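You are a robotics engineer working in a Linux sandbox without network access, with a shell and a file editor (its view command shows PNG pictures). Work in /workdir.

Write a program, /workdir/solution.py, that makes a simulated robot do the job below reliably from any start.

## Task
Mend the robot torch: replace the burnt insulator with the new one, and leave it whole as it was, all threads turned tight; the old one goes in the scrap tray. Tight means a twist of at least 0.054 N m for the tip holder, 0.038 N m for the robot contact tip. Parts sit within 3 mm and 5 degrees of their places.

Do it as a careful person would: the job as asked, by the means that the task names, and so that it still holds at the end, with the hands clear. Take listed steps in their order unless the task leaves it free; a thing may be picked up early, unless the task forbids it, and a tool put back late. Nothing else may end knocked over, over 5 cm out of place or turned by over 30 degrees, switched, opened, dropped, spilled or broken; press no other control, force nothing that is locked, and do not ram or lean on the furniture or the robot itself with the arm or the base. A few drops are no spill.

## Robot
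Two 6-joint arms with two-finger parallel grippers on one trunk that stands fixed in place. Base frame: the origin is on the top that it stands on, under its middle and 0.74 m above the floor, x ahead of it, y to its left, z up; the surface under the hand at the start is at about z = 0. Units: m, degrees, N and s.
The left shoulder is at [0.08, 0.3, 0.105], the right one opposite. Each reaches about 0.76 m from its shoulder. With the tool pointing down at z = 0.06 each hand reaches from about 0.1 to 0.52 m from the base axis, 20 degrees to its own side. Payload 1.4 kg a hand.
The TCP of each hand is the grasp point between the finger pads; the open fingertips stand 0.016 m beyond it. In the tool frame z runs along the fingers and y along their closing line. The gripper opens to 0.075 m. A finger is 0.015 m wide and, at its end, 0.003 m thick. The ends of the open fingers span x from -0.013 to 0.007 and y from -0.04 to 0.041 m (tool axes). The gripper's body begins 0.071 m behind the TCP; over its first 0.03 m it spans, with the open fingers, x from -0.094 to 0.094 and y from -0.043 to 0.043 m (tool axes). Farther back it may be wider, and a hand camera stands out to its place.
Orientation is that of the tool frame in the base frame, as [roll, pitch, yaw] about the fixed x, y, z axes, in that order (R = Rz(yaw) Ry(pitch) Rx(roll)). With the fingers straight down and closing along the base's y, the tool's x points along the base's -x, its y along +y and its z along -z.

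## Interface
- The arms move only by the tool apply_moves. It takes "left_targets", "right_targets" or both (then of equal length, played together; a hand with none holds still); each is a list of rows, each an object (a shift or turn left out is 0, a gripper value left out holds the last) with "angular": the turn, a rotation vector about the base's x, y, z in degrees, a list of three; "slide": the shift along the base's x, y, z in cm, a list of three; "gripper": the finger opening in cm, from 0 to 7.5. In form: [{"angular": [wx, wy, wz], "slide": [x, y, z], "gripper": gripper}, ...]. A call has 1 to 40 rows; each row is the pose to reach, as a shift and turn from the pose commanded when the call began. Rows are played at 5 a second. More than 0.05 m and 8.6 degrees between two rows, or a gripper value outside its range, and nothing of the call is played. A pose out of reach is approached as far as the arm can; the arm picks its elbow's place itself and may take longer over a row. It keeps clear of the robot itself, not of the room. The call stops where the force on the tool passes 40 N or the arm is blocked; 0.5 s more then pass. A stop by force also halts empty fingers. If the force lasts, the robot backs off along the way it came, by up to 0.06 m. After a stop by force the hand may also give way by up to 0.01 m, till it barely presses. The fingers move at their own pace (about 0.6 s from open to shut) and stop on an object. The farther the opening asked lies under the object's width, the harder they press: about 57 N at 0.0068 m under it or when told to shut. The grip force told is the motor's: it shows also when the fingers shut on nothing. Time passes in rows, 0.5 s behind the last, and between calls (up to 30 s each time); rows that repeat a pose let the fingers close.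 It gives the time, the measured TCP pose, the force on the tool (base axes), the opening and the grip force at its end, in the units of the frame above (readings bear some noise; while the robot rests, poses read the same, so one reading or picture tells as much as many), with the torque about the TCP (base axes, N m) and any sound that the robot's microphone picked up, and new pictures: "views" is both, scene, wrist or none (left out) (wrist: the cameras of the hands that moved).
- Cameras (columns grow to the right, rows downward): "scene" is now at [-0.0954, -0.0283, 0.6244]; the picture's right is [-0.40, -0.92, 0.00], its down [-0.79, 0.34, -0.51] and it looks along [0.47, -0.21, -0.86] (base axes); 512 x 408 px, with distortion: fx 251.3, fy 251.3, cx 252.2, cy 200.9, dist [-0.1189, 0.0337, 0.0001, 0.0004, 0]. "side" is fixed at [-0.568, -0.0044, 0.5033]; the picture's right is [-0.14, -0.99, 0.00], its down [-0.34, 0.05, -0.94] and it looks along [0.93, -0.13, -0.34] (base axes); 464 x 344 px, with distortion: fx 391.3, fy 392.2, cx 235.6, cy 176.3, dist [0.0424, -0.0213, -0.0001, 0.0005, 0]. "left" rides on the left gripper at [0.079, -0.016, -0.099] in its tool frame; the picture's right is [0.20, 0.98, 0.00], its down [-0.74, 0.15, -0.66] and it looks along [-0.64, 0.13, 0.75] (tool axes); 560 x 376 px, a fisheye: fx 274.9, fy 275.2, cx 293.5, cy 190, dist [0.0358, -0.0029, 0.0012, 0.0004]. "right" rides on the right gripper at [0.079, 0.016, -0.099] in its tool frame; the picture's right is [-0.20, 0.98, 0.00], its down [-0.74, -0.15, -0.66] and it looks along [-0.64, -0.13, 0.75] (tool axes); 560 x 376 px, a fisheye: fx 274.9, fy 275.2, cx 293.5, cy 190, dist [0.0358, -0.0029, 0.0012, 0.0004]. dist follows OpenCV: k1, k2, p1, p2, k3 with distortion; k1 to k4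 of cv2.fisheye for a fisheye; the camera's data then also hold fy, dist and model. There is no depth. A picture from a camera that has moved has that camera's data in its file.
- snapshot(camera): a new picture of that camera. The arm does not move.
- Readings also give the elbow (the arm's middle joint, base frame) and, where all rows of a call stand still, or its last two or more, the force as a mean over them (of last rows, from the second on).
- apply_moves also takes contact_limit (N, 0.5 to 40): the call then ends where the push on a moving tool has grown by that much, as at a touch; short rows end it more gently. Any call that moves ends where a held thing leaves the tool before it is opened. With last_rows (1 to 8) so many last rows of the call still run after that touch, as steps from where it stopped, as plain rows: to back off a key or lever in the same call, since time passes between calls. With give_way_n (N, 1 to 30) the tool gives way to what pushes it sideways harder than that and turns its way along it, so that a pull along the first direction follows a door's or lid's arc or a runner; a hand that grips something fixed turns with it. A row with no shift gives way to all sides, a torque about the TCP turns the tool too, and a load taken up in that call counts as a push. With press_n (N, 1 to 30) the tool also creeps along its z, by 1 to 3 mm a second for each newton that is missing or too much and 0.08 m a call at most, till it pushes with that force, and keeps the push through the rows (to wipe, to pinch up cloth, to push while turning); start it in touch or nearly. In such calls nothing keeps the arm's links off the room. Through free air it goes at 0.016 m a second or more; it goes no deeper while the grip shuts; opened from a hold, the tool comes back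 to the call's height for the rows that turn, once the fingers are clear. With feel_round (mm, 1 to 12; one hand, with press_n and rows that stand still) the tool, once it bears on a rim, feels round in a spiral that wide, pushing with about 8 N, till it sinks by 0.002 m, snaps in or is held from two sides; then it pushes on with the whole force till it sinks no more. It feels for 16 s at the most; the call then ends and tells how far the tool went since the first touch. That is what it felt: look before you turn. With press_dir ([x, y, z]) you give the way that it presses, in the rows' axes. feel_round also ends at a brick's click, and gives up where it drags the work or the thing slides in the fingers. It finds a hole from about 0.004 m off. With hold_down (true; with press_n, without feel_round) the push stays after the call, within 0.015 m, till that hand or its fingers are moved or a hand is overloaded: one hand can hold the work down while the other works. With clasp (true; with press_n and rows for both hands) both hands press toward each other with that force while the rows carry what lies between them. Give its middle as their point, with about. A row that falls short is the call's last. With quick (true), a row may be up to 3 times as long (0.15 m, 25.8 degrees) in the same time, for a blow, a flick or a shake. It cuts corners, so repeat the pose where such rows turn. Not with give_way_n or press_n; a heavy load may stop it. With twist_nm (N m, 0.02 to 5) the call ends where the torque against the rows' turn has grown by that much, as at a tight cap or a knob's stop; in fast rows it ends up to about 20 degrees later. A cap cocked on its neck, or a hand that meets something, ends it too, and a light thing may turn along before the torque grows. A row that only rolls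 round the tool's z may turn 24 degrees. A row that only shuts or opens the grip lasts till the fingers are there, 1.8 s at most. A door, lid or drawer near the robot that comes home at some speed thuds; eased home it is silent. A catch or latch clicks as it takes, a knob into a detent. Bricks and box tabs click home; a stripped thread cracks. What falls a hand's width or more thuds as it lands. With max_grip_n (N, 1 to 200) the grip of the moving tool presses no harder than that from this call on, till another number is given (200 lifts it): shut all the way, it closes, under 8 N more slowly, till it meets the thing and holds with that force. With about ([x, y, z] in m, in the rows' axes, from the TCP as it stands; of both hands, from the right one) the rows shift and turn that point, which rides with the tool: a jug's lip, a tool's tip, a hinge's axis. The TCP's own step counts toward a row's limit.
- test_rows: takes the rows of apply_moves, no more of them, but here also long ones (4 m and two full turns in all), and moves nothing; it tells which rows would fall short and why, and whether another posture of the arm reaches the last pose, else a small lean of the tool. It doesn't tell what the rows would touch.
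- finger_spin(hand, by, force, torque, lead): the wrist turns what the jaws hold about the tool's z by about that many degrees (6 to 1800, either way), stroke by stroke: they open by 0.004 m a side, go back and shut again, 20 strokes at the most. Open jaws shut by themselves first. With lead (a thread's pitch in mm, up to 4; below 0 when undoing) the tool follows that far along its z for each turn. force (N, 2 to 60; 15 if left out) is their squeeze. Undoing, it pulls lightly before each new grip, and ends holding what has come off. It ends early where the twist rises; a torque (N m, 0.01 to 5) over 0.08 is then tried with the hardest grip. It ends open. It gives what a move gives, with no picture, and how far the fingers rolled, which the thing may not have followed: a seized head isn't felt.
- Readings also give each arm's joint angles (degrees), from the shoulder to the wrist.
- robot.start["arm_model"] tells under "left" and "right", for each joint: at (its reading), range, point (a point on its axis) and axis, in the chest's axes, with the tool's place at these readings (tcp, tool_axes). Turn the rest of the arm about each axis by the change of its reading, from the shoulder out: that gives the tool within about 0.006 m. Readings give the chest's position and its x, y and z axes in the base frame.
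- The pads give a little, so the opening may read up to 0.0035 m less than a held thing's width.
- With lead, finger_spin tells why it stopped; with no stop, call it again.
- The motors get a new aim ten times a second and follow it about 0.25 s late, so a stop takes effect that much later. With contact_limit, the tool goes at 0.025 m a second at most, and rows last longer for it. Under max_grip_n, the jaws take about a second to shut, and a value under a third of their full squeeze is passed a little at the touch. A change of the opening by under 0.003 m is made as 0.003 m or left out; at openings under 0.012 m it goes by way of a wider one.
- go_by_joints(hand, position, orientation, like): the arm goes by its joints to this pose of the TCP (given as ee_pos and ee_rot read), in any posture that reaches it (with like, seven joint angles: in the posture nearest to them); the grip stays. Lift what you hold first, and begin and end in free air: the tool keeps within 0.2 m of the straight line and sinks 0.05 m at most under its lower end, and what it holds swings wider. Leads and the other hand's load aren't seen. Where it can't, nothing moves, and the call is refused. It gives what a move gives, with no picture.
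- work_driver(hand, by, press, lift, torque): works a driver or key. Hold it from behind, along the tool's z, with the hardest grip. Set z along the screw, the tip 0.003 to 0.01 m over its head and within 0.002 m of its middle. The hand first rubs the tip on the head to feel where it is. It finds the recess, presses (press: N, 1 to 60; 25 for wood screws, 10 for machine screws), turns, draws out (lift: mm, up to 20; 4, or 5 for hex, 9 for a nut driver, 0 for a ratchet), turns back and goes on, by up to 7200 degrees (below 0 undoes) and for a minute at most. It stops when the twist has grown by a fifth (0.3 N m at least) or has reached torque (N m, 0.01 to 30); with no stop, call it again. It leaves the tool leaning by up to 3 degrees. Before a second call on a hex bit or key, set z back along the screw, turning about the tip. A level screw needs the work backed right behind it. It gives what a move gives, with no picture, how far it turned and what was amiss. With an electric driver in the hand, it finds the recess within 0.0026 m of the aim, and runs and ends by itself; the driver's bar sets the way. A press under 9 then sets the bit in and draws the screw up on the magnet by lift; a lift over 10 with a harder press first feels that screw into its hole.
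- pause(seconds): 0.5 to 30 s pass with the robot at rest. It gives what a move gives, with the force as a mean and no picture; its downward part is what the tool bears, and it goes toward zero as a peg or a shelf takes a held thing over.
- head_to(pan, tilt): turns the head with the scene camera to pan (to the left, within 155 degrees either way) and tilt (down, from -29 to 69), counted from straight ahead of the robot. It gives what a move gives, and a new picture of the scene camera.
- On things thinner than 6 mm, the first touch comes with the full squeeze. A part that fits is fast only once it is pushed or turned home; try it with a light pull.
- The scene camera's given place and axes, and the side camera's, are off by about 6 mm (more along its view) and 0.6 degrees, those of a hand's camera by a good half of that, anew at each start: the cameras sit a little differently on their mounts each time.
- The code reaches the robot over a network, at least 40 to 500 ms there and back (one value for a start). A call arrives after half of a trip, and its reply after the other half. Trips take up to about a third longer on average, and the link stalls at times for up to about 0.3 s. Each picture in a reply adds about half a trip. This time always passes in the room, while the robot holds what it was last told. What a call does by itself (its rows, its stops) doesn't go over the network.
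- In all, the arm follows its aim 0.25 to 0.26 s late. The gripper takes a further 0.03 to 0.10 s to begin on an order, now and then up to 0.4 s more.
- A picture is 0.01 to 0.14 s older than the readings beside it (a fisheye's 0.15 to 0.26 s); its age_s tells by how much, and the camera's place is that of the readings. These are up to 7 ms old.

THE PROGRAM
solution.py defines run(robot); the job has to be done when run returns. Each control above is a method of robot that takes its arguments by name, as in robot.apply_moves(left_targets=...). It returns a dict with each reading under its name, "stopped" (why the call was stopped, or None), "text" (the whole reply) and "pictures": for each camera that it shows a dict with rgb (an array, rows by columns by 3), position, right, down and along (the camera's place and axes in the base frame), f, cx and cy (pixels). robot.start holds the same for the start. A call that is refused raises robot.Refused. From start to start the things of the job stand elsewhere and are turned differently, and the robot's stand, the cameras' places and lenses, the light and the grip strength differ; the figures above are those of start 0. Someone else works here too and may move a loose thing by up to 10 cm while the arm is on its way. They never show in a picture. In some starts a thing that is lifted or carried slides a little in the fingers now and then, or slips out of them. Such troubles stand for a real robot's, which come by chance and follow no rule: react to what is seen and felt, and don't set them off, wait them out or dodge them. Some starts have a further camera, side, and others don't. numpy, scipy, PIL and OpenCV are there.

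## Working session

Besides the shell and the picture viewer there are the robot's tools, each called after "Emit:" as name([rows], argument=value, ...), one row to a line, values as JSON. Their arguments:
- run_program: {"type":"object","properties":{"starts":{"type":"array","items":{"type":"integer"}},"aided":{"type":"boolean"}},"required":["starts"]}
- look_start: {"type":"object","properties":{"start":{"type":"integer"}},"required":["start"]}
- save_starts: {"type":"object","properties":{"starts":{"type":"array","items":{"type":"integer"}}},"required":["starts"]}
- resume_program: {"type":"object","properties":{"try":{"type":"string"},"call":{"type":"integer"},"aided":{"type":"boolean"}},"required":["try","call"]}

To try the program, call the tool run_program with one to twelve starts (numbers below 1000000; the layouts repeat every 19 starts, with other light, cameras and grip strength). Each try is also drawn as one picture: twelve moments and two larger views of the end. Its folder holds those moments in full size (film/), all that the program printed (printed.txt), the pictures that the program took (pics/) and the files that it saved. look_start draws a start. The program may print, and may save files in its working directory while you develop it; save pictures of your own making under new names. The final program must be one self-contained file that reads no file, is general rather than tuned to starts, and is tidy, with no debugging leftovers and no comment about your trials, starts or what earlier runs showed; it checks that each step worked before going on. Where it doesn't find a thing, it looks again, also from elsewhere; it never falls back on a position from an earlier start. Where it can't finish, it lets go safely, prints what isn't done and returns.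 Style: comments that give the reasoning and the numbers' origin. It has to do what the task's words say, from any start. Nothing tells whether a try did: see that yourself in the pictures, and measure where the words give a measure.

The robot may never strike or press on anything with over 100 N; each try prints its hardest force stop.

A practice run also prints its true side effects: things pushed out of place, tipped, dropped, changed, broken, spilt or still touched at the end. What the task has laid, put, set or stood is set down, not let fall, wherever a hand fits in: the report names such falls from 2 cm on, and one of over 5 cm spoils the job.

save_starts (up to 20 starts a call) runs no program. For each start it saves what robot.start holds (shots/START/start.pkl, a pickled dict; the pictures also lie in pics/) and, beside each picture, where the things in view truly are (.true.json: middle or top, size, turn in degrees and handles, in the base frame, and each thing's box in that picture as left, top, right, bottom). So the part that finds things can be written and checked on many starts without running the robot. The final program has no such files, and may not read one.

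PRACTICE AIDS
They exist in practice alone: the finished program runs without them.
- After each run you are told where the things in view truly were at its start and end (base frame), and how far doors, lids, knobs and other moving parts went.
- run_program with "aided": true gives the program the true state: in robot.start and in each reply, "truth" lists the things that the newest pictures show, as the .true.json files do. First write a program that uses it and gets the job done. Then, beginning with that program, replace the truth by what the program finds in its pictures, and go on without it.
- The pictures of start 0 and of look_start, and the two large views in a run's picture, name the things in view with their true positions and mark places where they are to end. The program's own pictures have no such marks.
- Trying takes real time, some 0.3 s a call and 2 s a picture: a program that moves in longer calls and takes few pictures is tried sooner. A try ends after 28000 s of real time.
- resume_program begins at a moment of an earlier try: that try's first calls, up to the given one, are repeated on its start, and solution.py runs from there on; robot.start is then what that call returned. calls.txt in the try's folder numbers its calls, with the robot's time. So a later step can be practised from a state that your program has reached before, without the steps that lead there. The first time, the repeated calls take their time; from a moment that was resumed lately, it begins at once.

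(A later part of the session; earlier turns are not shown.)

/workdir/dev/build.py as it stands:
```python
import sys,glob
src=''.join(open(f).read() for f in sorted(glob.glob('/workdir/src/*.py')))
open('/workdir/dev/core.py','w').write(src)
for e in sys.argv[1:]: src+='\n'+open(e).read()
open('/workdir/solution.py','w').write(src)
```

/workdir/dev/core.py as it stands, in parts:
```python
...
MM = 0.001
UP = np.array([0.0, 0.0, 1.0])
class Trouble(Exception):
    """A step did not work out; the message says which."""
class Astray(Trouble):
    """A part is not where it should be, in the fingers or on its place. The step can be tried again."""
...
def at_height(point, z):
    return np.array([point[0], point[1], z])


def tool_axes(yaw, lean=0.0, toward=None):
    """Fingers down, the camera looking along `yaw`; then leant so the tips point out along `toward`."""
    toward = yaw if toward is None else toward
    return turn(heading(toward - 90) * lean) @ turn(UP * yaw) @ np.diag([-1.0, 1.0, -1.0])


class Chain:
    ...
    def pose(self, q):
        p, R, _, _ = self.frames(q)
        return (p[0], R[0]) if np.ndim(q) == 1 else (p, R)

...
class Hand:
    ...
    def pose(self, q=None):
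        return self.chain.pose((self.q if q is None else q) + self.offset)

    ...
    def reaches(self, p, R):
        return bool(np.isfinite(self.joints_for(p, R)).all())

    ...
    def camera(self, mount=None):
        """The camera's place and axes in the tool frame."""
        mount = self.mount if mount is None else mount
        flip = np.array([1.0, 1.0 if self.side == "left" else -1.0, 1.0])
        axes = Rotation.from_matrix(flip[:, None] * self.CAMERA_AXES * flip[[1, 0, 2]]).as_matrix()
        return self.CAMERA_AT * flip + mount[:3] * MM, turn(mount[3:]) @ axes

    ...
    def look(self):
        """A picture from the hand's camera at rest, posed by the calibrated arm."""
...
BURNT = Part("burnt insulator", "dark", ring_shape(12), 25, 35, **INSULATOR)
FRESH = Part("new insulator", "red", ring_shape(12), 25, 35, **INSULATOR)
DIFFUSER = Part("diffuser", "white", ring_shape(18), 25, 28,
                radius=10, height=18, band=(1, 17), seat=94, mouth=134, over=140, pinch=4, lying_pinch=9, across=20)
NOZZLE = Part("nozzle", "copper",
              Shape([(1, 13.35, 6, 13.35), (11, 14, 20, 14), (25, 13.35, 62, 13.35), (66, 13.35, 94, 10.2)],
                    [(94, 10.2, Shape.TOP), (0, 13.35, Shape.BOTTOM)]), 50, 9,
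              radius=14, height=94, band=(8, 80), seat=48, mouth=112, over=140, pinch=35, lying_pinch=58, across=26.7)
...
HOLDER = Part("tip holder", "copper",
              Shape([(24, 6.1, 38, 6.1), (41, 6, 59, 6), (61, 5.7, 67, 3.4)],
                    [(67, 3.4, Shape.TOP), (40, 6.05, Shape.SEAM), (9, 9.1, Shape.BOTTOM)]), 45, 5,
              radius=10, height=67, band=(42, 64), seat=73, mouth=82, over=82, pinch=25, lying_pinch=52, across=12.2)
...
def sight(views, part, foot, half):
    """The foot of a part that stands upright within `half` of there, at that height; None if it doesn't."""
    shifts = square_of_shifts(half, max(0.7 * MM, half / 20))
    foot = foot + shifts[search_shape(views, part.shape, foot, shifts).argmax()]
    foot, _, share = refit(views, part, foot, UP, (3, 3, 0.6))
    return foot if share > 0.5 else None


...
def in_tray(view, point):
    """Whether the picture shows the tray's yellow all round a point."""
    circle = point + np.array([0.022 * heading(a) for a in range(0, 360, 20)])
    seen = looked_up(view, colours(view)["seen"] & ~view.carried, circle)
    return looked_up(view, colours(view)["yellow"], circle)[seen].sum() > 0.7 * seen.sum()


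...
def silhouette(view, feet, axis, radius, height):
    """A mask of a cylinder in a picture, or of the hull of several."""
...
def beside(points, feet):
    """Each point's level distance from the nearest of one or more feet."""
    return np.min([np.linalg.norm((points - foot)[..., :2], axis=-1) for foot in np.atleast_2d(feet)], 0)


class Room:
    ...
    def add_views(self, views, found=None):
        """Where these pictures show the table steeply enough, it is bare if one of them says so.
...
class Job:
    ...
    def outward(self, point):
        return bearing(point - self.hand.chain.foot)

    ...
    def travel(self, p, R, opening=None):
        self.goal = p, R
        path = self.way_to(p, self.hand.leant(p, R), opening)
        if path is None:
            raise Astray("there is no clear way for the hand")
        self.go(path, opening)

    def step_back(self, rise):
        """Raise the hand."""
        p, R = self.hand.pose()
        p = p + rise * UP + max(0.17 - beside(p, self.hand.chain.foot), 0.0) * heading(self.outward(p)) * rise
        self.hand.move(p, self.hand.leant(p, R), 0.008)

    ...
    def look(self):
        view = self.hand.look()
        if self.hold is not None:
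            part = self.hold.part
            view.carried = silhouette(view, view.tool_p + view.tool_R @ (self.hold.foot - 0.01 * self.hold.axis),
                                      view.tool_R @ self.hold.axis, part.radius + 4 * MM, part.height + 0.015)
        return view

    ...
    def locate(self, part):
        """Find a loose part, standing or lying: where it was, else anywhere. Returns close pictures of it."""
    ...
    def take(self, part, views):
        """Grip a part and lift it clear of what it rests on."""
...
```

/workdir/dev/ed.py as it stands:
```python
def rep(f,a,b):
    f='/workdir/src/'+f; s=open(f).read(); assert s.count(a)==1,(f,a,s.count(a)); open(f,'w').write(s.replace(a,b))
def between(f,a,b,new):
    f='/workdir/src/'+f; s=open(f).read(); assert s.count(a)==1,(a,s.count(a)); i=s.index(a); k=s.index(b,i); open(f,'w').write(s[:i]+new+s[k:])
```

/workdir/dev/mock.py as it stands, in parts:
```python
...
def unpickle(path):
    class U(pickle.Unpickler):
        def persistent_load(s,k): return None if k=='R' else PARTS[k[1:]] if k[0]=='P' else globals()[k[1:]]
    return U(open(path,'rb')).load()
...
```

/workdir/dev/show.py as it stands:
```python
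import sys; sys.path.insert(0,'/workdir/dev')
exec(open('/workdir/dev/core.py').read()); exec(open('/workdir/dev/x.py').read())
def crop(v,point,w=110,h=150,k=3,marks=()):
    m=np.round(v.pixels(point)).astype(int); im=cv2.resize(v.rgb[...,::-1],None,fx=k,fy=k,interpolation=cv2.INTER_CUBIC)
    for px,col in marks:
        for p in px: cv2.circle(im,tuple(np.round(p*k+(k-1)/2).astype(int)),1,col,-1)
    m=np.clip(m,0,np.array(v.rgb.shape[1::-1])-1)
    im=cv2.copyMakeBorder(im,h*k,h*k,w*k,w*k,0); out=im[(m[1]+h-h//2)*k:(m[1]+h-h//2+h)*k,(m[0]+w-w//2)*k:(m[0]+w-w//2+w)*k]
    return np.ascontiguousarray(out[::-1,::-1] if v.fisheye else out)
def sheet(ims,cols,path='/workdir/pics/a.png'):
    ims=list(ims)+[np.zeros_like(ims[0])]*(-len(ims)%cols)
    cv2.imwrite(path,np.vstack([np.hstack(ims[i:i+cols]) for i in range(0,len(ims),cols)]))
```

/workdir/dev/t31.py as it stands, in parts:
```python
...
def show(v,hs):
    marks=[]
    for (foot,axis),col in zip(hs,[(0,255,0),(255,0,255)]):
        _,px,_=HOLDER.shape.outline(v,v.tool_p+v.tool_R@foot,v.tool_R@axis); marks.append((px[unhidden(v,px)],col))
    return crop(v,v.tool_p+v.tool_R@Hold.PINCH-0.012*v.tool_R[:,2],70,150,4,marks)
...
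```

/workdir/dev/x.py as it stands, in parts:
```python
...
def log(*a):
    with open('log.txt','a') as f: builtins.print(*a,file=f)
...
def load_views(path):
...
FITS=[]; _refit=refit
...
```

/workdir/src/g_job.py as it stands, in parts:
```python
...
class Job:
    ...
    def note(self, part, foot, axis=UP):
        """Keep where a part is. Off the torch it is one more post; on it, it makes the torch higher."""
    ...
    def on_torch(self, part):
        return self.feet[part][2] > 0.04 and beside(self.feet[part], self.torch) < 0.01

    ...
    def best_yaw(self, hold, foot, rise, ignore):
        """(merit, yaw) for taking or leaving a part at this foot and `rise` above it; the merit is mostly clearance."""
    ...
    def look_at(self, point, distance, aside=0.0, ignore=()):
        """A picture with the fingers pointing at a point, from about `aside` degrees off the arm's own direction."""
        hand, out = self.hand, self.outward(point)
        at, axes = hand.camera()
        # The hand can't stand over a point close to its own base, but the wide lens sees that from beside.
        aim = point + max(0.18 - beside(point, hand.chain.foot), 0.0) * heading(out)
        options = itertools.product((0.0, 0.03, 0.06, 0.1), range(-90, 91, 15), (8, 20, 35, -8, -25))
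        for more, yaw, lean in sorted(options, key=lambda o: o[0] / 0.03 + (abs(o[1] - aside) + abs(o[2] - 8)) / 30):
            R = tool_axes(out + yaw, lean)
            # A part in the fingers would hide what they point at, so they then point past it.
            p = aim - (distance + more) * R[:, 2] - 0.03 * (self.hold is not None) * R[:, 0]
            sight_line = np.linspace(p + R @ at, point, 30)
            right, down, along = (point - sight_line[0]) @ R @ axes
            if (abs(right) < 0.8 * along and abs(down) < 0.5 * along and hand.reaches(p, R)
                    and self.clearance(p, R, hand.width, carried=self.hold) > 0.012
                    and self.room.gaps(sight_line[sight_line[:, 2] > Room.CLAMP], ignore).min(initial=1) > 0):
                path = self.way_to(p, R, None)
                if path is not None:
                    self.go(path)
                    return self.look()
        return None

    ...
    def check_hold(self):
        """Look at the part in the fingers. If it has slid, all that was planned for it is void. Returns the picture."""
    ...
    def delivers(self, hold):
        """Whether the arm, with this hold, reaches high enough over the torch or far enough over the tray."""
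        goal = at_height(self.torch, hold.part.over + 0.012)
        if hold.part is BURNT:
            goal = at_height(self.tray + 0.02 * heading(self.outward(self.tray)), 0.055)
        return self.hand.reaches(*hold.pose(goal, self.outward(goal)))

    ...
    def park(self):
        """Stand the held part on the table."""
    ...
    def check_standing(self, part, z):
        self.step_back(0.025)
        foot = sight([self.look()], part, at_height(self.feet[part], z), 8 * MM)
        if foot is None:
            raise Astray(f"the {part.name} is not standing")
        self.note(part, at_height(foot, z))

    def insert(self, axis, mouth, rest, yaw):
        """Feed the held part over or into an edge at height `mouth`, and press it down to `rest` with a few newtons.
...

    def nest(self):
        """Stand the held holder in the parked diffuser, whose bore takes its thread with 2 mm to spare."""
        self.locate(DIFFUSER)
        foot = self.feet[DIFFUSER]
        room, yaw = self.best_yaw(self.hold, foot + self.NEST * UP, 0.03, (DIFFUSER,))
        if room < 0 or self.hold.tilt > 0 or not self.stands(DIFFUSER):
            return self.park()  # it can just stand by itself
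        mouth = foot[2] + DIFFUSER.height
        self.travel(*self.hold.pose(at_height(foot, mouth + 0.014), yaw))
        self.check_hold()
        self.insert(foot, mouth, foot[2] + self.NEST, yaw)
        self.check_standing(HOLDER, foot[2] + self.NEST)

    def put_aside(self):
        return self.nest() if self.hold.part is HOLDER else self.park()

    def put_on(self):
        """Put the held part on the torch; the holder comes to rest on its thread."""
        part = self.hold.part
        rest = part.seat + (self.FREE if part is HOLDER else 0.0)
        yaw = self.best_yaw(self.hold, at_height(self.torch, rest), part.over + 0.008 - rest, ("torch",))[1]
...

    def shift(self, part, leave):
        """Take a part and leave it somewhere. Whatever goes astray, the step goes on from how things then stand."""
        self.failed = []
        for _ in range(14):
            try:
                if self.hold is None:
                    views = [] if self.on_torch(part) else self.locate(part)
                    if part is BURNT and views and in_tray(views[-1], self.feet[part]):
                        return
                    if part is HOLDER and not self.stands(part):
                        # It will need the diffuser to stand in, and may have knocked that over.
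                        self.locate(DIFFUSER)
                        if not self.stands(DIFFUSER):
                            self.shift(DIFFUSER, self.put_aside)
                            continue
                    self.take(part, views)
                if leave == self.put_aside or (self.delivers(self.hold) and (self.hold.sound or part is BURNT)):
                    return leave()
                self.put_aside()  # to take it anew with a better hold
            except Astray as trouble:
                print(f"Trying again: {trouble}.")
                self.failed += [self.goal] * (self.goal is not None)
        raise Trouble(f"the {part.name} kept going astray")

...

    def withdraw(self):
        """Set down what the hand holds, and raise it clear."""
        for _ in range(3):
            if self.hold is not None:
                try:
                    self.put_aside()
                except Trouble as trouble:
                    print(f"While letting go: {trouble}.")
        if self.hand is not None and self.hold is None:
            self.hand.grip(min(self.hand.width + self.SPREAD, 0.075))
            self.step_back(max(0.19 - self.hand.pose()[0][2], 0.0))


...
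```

View /workdir/runs/024_start6/film.png

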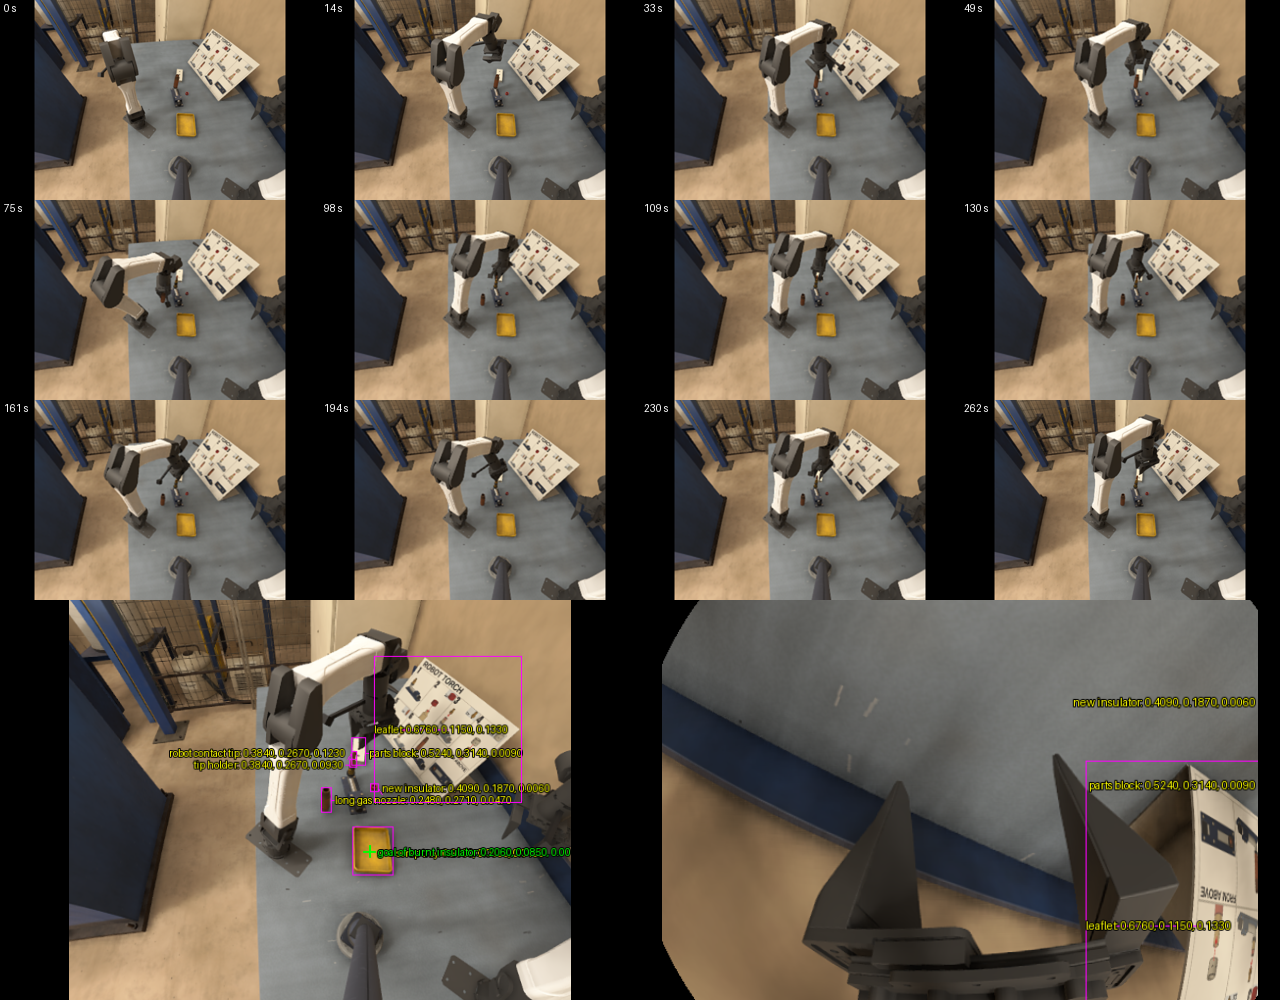

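```bash
cd /workdir; cat > dev/e6.py <<'E'
DEV.update(resume='024_start6', first=2, last=3)
def _exp(j,part,leave):
    f=j.feet[NOZZLE]
    def tr(): log('   ',[(t['name'],t.get('centre'),t.get('tilt')) for t in j.robot.last['truth'] if 'diff' in t['name'] or 'nozzle' in t['name']])
    # camera straight over the nozzle's mouth
    at,axes=j.hand.camera()
    for lean in (0,10,20):
        R=tool_axes(j.outward(f),lean); p=at_height(f,0.27)-R@at
        if j.hand.reaches(p,R): j.travel(p,R); j.look(); tr(); break
    j.take(NOZZLE,j.locate(NOZZLE)); tr()
    j.step_back(0.03); j.look(); tr()
    j.hand.robot.snapshot(camera='scene'); tr()
Job.shift=_exp
Job.withdraw=lambda j:None
E
python3 dev/build.py dev/x.py dev/e6.py; cat dev/mock.py
```

```text
# offline kinematic mock: finds planning dead ends for parts lying at random places
import sys,glob,collections,io,contextlib
exec(open('/workdir/dev/core.py').read())
import pickle,time,traceback
np.set_printoptions(precision=3,suppress=True,linewidth=190)
PARTS={p.name:p for p in (NOZZLE,DIFFUSER,HOLDER,BURNT,FRESH)}
def unpickle(path):
    class U(pickle.Unpickler):
        def persistent_load(s,k): return None if k=='R' else PARTS[k[1:]] if k[0]=='P' else globals()[k[1:]]
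    return U(open(path,'rb')).load()
W={}; S={}
def follow(h,path,free=True,opening=None,**o):
    j=S['job']
    if opening is not None: h.width=opening
    if len(path)>1:
        p,R=h.pose(np.array(path)); ig=('torch','base','plate',S['part'],DIFFUSER)
        pts=hand_points(h.width); P=p[:,None]+pts@R.transpose(0,2,1)
        S['low']=min(S['low'],P[:,pts[:,2]<-0.02,2].min())
    h.q=np.array(path[-1]); S['rows']+=len(path)
Hand.follow=follow
def grip(h,opening,force=None): h.width=opening if opening>0 else S['target'].across-0.001
Hand.grip=grip
Hand.settle=lambda h,p,R,*a,**k: h.move(p,R)
Job.look=lambda j: "view"
Job.scene=lambda j,pan=None: 'view'
Room.add_views=lambda r,views,found=None: None
Hold.as_seen=lambda h,v: h
def inspect(j,part,point,floor):
    j.note(part,at_height(point,floor))
    for aside in (-30,30):
        if j.look_at(at_height(point,floor+part.height),0.045,aside,(part,)) is None: S['ev'].append('nolook'); return None
    j.note(part,*W[part]); return ['view']
Job.inspect=inspect
Job.leads=lambda j,view,part,near: [W[part][0]+W[part][1]*part.band.mean()]
_reach=Job.reach_for
def reach(j,part,views=(),to_carry=True): S['target']=part; _reach(j,part,(),to_carry)
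Job.reach_for=reach
_close=Job.close_on
def close(j,part):
    _close(j,part); h=j.hold; S['ev'].append(f"{part.name[:3]}:{h.lean:.0f}/{h.tilt:.0f}@{beside(j.held_foot(),j.hand.chain.foot):.2f}")
Job.close_on=close
_let=Job.let_go
def let(j,foot):
    h=j.hold; ax=j.hand.pose()[1]@h.axis; _let(j,foot)
    if angle_between(ax,UP)<=h.part.steady+1: W[h.part]=(foot,UP)
    else: W[h.part]=(at_height(foot,h.part.across/2),unit(ax*[1,1,0]))
Job.let_go=let
def stand_down(j,spot,yaw):
    rest=spot+j.hold.part.radius*np.sin(np.radians(j.hold.tilt))*UP
    j.bring(rest+5*MM*UP,yaw); j.bring(rest-2*MM*UP,yaw); j.bring(rest,yaw); j.let_go(at_height(j.held_foot(),spot[2] if j.hold.tilt<45 else rest[2]))
Job.stand_down=stand_down
def insert(j,axis,mouth,rest,yaw):
    j.bring(at_height(axis,mouth+3*MM),yaw); j.bring(at_height(axis,rest-3*MM),yaw); j.bring(at_height(axis,rest),yaw); j.let_go(j.held_foot())
Job.insert=insert
sight=lambda views,part,foot,half: W[part][0] if W[part][1][2]>.95 else None
in_tray=lambda v,p: beside(p,S['job'].tray)<0.03
def find_tray(j): j.look_at(at_height(j.tray,0.01),0.12); return at_height(j.tray,TRAY_FLOOR)
Job.find_tray=find_tray
Job.height_on_torch=lambda j,part,view: W[part][0][2] if beside(W[part][0],j.torch)<0.005 else None
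Job.push_nozzle=lambda j: None
def scenario(ck,k,rng,spread=0.07):
    n,st=unpickle(ck); j=Job(None); j.__dict__.update(st); j.hand.reply={'stopped':None}; j.screwed=False
    part,leave={1:(NOZZLE,j.put_aside),2:(DIFFUSER,j.put_aside),3:(HOLDER,j.put_aside),4:(BURNT,j.scrap),5:(FRESH,j.put_on),6:(HOLDER,j.put_on),8:(DIFFUSER,j.put_on),9:(NOZZLE,j.put_on)}[k]
    W.clear(); W.update({p:(f,j.axes[p]) for p,f in j.feet.items()}); S.update(job=j,part=part,ev=[],low=1,rows=0)
    a=j.torch; b=j.tray if k==4 else j.feet[part] if k>4 else j.torch+0.14*heading(j.outward(j.torch)+rng.choice([-100,100]))
    j.note(part,None)
    for _ in range(1000):
        mid=at_height(a+(b-a)*rng.random()+rng.normal(size=3)*spread,0)
        axis=UP if part.height<0.02 and rng.random()<0.4 else heading(rng.random()*360)
        foot=mid if axis is UP else mid-axis*part.height/2+part.across/2*UP
        if j.room.gaps(np.linspace(foot,foot+axis*part.height,5)*[1,1,0]).min()>part.radius*0.8 and beside(mid,j.torch)>0.031: break
    W[part]=(foot,axis); j.note(part,mid)
    j.hand.width=0.0
    desc=f"{ck.split('/')[1][4:]} {part.name} r={beside(mid,j.hand.chain.foot):.2f} gap={j.room.gaps(mid[None],(part,))[0]*1000:.0f} dir={'up' if axis is UP else round(wrap(bearing(axis)-j.outward(mid)))}"
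    out=io.StringIO()
    try:
        with contextlib.redirect_stdout(out): j.shift(part,leave)
        res='ok'
    except Trouble as e: res=str(e)
    except Exception as e: res='CRASH '+traceback.format_exc()[-400:]
    msgs=collections.Counter(l[14:] for l in out.getvalue().splitlines() if 'not standing' not in l)
    return res,desc,S['ev'],dict(msgs),S['low']
if __name__=='__main__':
    ks=[int(a) for a in sys.argv[1].split(',')]; N=int(sys.argv[2]); seed0=int(sys.argv[3]) if len(sys.argv)>3 else 0
    for k in ks:
        cks=sorted(glob.glob(f'runs/023_*/{k}.ck')); c=collections.Counter(); picks=[]; shown=0; t=time.time()
        for i in range(seed0,seed0+N):
            res,desc,ev,msgs,low=scenario(cks[i%len(cks)],k,np.random.default_rng(i*10+k))
            c[res[:40]]+=1
            if res=='ok': picks.append(sum(':' in e for e in ev))
            if res!='ok' or len(ev)>4 or low<0.004 or N<4: shown+=1; shown<9 and print(' ',i,res[-30:],'|',desc,' '.join(ev[:5]),msgs or '','low %.0f'%(low*1000))
        print(k,dict(c),'picks',collections.Counter(picks),'%.0fs'%(time.time()-t))
```

Emit:
resume_program(try="024_start6", call=42, aided=true)

```text
start 6: the program ran to its end; ended at 119 s after 15 calls; force stops 0; side effects: rt nozzle is still touched; picture: runs/025_start6/film.png
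truly, at the start (base frame, m): new insulator middle [0.409, 0.187, 0.006], turned -14.0 degrees; robot contact tip middle [0.384, 0.267, 0.123], turned -135.0 degrees; long gas nozzle middle [0.384, 0.267, 0.095], turned -135.0 degrees; scrap top [0.206, 0.085, 0.004], turned -147.0 degrees; scrap tray middle [0.206, 0.085, 0.013], turned -147.0 degrees; parts block middle [0.524, 0.314, 0.009], turned -153.0 degrees; leaflet middle [0.676, 0.115, 0.133], turned -123.0 degrees
truly, at the end (base frame, m): new insulator middle [0.409, 0.187, 0.006], turned -14.0 degrees; gas diffuser middle [0.245, 0.272, 0.009], turned -93.0 degrees; tip holder middle [0.384, 0.267, 0.093], turned -135.0 degrees; robot contact tip middle [0.384, 0.267, 0.123], turned -135.0 degrees; long gas nozzle middle [0.244, 0.272, 0.096], turned -93.0 degrees; burnt insulator middle [0.383, 0.267, 0.076], turned -135.0 degrees; scrap top [0.206, 0.085, 0.004], turned -147.0 degrees; scrap tray middle [0.206, 0.085, 0.013], turned -147.0 degrees; parts block middle [0.524, 0.314, 0.009], turned -153.0 degrees; leaflet middle [0.676, 0.115, 0.133], turned -123.0 degrees
The torch is mended.
```

```bash
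cd /workdir; cat runs/025_start6/log.txt | cut -c1-200; cat > dev/t40.py <<'E'
exec(open('/workdir/dev/show.py').read())
V=load_views('/workdir/runs/025_start6/all.views')
print([v.n for v in V])
f=np.array([.25,.268,.0])
sheet([crop(V[0],f+UP*.09,80,100,4)]+[crop(v,f+UP*.03,80,100,4) for v in V[-2:]],3)
E
python3 dev/t40.py
```

```text
2 take off the diffuser (call 42, real 0s)
    [('gas diffuser', [0.248, 0.272, 0.009], 0), ('long gas nozzle', [0.248, 0.271, 0.047], 0)]
  [48|104s] inspect nozzle at [250.86 268.41  44.  ] -> foot [250.03 268.5    0.  ] axis [ 0. -0.  1.] share 0.98 *[0.248, 0.271, 0.047] y-93.0 t0
  [52|112s] grip nozzle w=26.3 lean 13.7 tilt 0 yaw 45 at [250.58 268.81   0.7 ]
  [54|115s] hold nozzle d=[ 0.03 -0.12 -0.01] a=[ 0.08 -1.09] s=0.86 *[0.245, 0.272, 0.067] y-93.0 t0
    [('gas diffuser', [0.245, 0.272, 0.009], 0), ('long gas nozzle', [0.245, 0.272, 0.067], 0)]
    [('gas diffuser', [0.245, 0.272, 0.009], 0), ('long gas nozzle', [0.244, 0.272, 0.096], 1)]
    [('gas diffuser', [0.245, 0.272, 0.009], 0), ('long gas nozzle', [0.244, 0.272, 0.096], 1)]
>>> The torch is mended.
end real 40s cpu 1s mem 141MB
[44, 46, 48, 50, 54, 56]
```

View /workdir/pics/a.png

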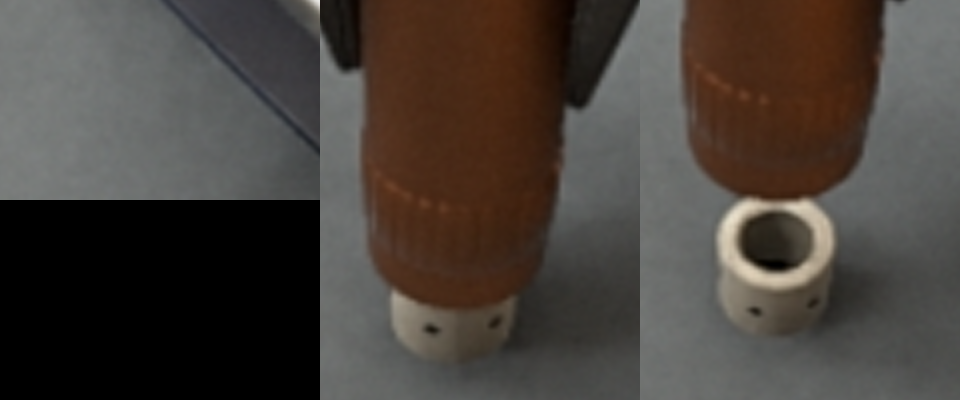

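```bash
cd /workdir; cat > dev/t41.py <<'E'
exec(open('/workdir/dev/show.py').read())
for s in (1,2,14,9,15):
    V=load_views(f'/workdir/runs/024_start{s}/all.views')
    n,st=unpickle(f'/workdir/runs/024_start{s}/4.ck'); j=Job(None); j.__dict__.update(st)
    print(s,j.tray,[(v.n,v.held is not None) for v in V if v.stage==4])
    print(open(f'/workdir/runs/024_start{s}/calls.txt').read().splitlines()[n+5:n+16])
    if s==1:
        sheet([cv2.resize(np.ascontiguousarray(v.rgb[::-1,::-1,::-1]),None,fx=.8,fy=.8) for v in V if v.stage==4][:6],3)
E
python3 dev/t41.py | cut -c1-900
```

```text
1 [0.21 0.15 0.01] [(170, True), (179, True), (181, True), (185, False)]
['170 382.0 s apply_moves', '171 383.5 s head_to', '172 384.8 s head_to', '173 386.2 s head_to', '174 387.6 s head_to', '175 389.1 s head_to', '176 390.7 s head_to', '177 392.5 s head_to', '178 397.8 s apply_moves', '179 398.7 s apply_moves', '180 401.2 s apply_moves']
2 [ 0.45 -0.39  0.01] [(156, True), (165, True), (167, True), (171, False)]
['153 327.2 s apply_moves', '154 328.8 s apply_moves', '155 330.2 s apply_moves', '156 331.0 s apply_moves', '157 332.6 s head_to', '158 333.7 s head_to', '159 334.9 s head_to', '160 336.1 s head_to', '161 337.2 s head_to', '162 338.6 s head_to', '163 340.1 s head_to']
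14 [0.22 0.32 0.01] [(146, True), (155, True), (157, True), (161, False)]
['144 312.5 s apply_moves', '145 314.0 s apply_moves', '146 314.9 s apply_moves', '147 316.4 s head_to', '148 317.7 s head_to', '149 319.0 s head_to', '150 320.3 s head_to', '151 321.8 s head_to', '152 323.3 s head_to', '153 325.1 s head_to', '154 329.5 s apply_moves']
9 [ 0.45 -0.43  0.01] [(154, True), (163, True), (165, True), (170, False)]
['151 324.6 s apply_moves', '152 326.2 s apply_moves', '153 327.6 s apply_moves', '154 328.4 s apply_moves', '155 330.0 s head_to', '156 331.2 s head_to', '157 332.3 s head_to', '158 333.6 s head_to', '159 334.8 s head_to', '160 336.1 s head_to', '161 337.7 s head_to']
15 [ 0.38 -0.41  0.01] [(185, True), (194, True), (196, True), (200, False)]
['183 412.8 s apply_moves', '184 414.3 s apply_moves', '185 415.1 s apply_moves', '186 416.7 s head_to', '187 417.9 s head_to', '188 419.2 s head_to', '189 420.6 s head_to', '190 421.9 s head_to', '191 423.4 s head_to', '192 424.9 s head_to', '193 428.5 s apply_moves']
```

View /workdir/pics/a.png

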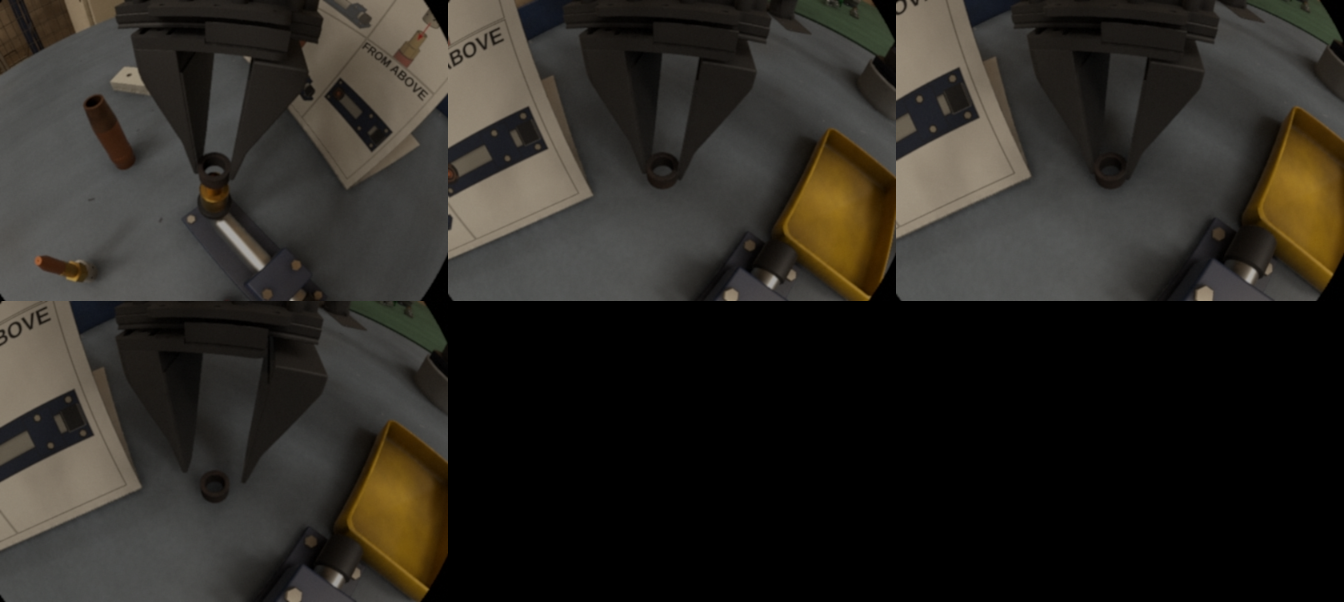

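```bash
cd /workdir; cat > dev/t42.py <<'E'
exec(open('/workdir/dev/show.py').read())
V=[v for v in load_views('/workdir/runs/024_start3/all.views') if v.stage==3]
print([v.n for v in V])
ims=[crop(v,np.array([.365,.392,.02]),100,100,3) for v in V[1:5]]
import glob
for d in sorted(glob.glob('/workdir/runs/02[34]_*')):
    try: n,st=unpickle(d+'/4.ck'); V=[v for v in load_views(d+'/all.views') if v.stage==3 and v.held]
    except Exception as e: continue
    f=st['feet'][DIFFUSER]
    vs=[v for v in V if beside(v.tool_p+v.tool_R@v.held[2],f)<0.006]
    if not vs: continue
    v=vs[0]; s=sight([v],DIFFUSER,f,8*MM); sh=FITS[-1][2]
    v.hidden=v.hidden|silhouette(v,v.tool_p+v.tool_R@(v.held[2]),v.tool_R@v.held[3],0.006,0.06)
    s2=sight([v],DIFFUSER,f,8*MM)
    print(d[-12:],'z',round((v.tool_p+v.tool_R@v.held[2])[2]*1000),None if s is None else (s-f)*1000,'%.2f'%sh,None if s2 is None else (s2-f)*1000,'%.2f'%FITS[-1][2])
    if len(ims)<12: ims.append(crop(v,f+UP*.03,100,100,3))
sheet(ims,4)
E
python3 dev/t42.py
```

```text
[102, 107, 109, 111, 113, 115, 118, 120, 122, 125, 128, 131, 135, 138, 142]
s/023_start0 z 52 [-0.18 -0.08 -0.06] 0.85 [-0.18 -0.08 -0.06] 0.85
/023_start12 z 51 [ 0.06  0.41 -0.22] 0.90 [ 0.06  0.41 -0.22] 0.90
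/023_start13 z 49 [ 0.21 -0.21 -0.1 ] 0.90 [ 0.21 -0.21 -0.1 ] 0.90
/023_start17 z 31 [-0.12  0.34 -0.13] 0.80 [-0.11  0.34 -0.1 ] 0.85
3_start23456 z 51 [0.05 0.6  0.02] 0.89 [0.05 0.6  0.02] 0.89
23_start3307 z 32 [ 0.15  0.76 -0.22] 0.92 [ 0.16  0.67 -0.19] 0.89
23_start7013 z 51 [ 0.38 -0.51 -0.15] 0.87 [ 0.38 -0.51 -0.15] 0.87
23_start8888 z 53 [ 0.3  -0.46 -0.09] 0.90 [ 0.3  -0.46 -0.09] 0.90
s/024_start1 z 35 [ 0.14 -0.48 -0.37] 0.77 [ 0.27 -0.44 -0.32] 0.79
/024_start14 z 34 [-1.4  -1.25 -0.2 ] 0.80 [-1.31 -1.23 -0.18] 0.82
/024_start15 z 33 [-1.8   1.07  0.01] 0.75 [-1.81  1.08 -0.01] 0.80
s/024_start2 z 33 [-1.6   0.43 -0.09] 0.63 [-1.74  0.51 -0.13] 0.71
s/024_start4 z 32 [-1.15 -1.14 -0.  ] 0.73 [-1.19 -1.17 -0.03] 0.83
```

View /workdir/pics/a.png

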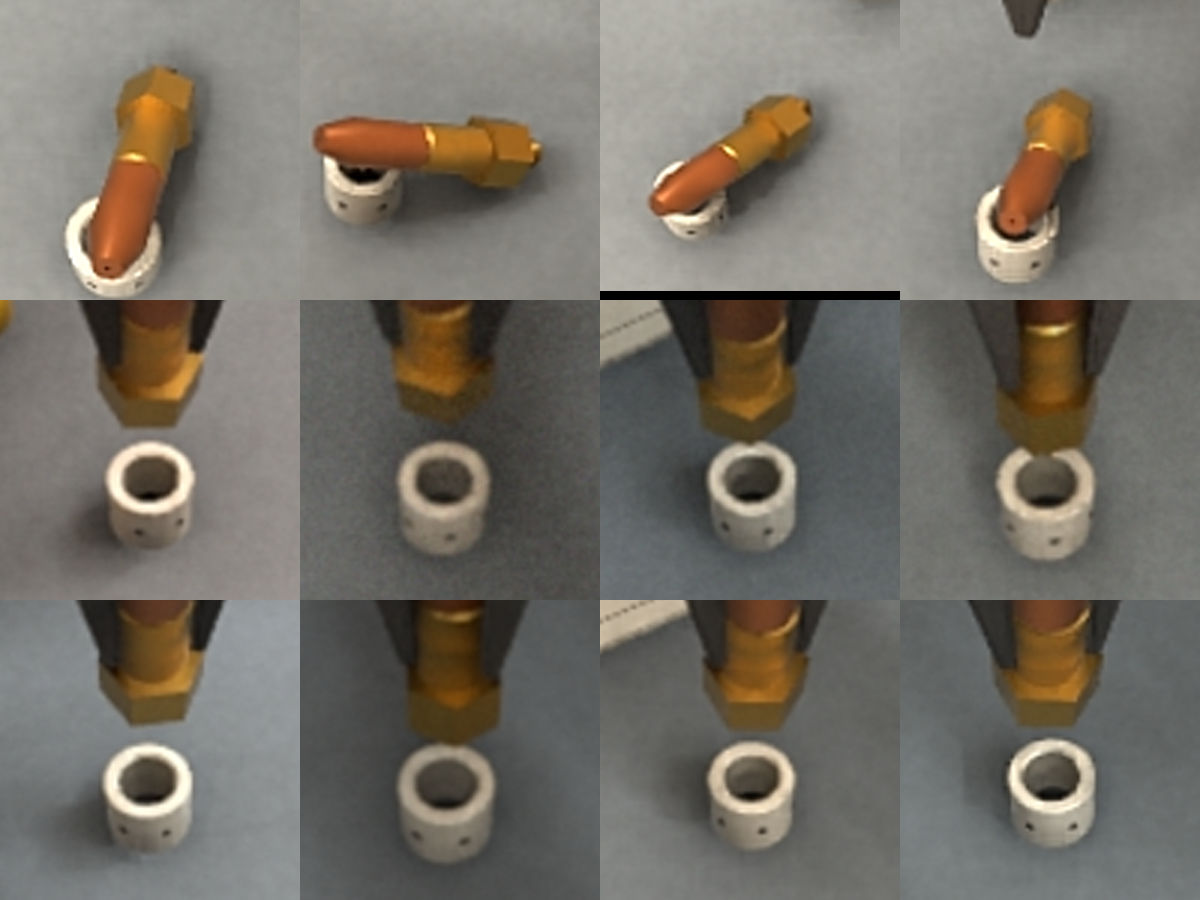

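```bash
cd /workdir; grep -h 'inspect.*-> foot' runs/02[34]_*/log.txt | sed -E 's/.*inspect ([a-z ]+) at.*axis \[(.*)\] share ([0-9.]+).*t([0-9]+)$/\1|\3|\4/' | grep '|' | awk -F'|' '{k=$1 ($3>45?" lying":" up"); a[k]=a[k] " " $2} END{for(k in a) print k ":" a[k]}' | sort; cat > dev/p1.py <<'E'
exec(open('/workdir/dev/ed.py').read())
G='g_job.py'
rep(G,'''            # A part in the fingers would hide what they point at, so they then point past it.
            p = aim - (distance + more) * R[:, 2] - 0.03 * (self.hold is not None) * R[:, 0]
''','''            p = aim - (distance + more) * R[:, 2]
''')
between(G,'    def nest(self):','    def put_aside(self):','''    def nest(self):
        """Stand the held holder in the parked diffuser, whose bore takes its thread with 2 mm to spare.

        It can just stand by itself too, which will do where the diffuser is not at hand.
        """
        foot = self.feet[DIFFUSER]
        room, yaw = self.best_yaw(self.hold, foot + self.NEST * UP, 0.035, (DIFFUSER,))
        if room < 0 or not self.hold.sound:
            return self.park()
        self.travel(*self.hold.pose(foot + (DIFFUSER.height + 0.02) * UP, yaw))
        view = self.check_hold()
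        foot = sight([view], DIFFUSER, foot, 8 * MM)
        if foot is None:
            self.room.add_views([view])
            return self.park()
        self.note(DIFFUSER, foot)
        self.insert(foot, foot[2] + DIFFUSER.height, foot[2] + self.NEST, yaw)
        self.check_standing(HOLDER, foot[2] + self.NEST)

''')
between(G,'    def shift(self, part, leave):','    def withdraw(self):','''    def persist(self, action, *arguments):
        """Carry out an action. Whatever goes astray, it is begun anew from how things then stand."""
        self.failed = []
        for _ in range(14):
            try:
                return action(*arguments)
            except Astray as trouble:
                print(f"Trying again: {trouble}.")
                self.failed.append(self.goal)
        raise Trouble("the step kept going astray")

    def shift(self, part, leave):
        """Take a part, unless it is in the hand already, and leave it somewhere."""
        if self.hold is None:
            views = [] if self.on_torch(part) else self.locate(part)
            # One that has fallen into the tray is set down properly, unless the fingers can't get at it there.
            if part is BURNT and len(self.failed) > 3 and views and in_tray(views[-1], self.feet[part]):
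                return
            self.take(part, views)
        if leave != self.put_aside and not (self.delivers(self.hold) and (self.hold.sound or part is BURNT)):
            self.put_aside()
            raise Astray(f"the {part.name} needs a better hold")
        leave()

    def steps(self):
        """The job's steps: what each does, its action and that action's arguments."""
        return [("find the torch", self.survey),
                ("find the new insulator and the tray", self.find_things),
                ("take off the nozzle", self.shift, NOZZLE, self.put_aside),
                ("take off the diffuser", self.shift, DIFFUSER, self.put_aside),
                ("unscrew the tip holder", self.shift, HOLDER, self.put_aside),
                ("put the burnt insulator in the tray", self.shift, BURNT, self.scrap),
                ("fit the new insulator", self.shift, FRESH, self.put_on),
                ("screw in the tip holder", self.shift, HOLDER, self.screw_in),
                ("tighten the contact tip", self.tighten_tip),
                ("fit the diffuser", self.shift, DIFFUSER, self.put_on),
                ("push on the nozzle", self.shift, NOZZLE, self.put_on)]

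''')
E
echo
```

```text
  [208 up: 511s] inspect burnt insulator at [280.17  35.65   6.  ] -> foot [280.89  37.48   0.  ] axis [-0. -0.  1.] share 0.91
burnt insulator lying: 0.61 0.81
diffuser up: 0.90 0.91 0.93 0.90 0.94 0.47 0.91 0.93 0.89 0.89 0.91 0.91 0.90 0.92 0.91 0.90 0.90 0.93 0.93 0.92 0.89 0.89 0.69 0.93 0.61 0.91 0.91 0.91 0.60 0.82 0.86 0.87 0.90 0.90 0.87 0.93 0.86 0.88 0.94 0.91 0.93 0.71 0.90 0.69
new insulator up: 0.92 0.91 0.92 0.89 0.91 0.93 0.92 0.92 0.92 0.93 0.66 0.91 0.92
nozzle lying: 0.91 0.94 0.92 0.93 0.96 0.96 0.94 0.97 0.94 0.94 0.95
nozzle up: 0.97 0.98 0.97 0.97 0.97 0.96 0.95 0.96 0.95 0.97 0.95 0.97
tip holder lying: 0.85 0.70 0.80 0.82 0.70 0.92 0.63
tip holder up: 0.80 0.80 0.87 0.82 0.79 0.74 0.87 0.72 0.82 0.80 0.85 0.87
```

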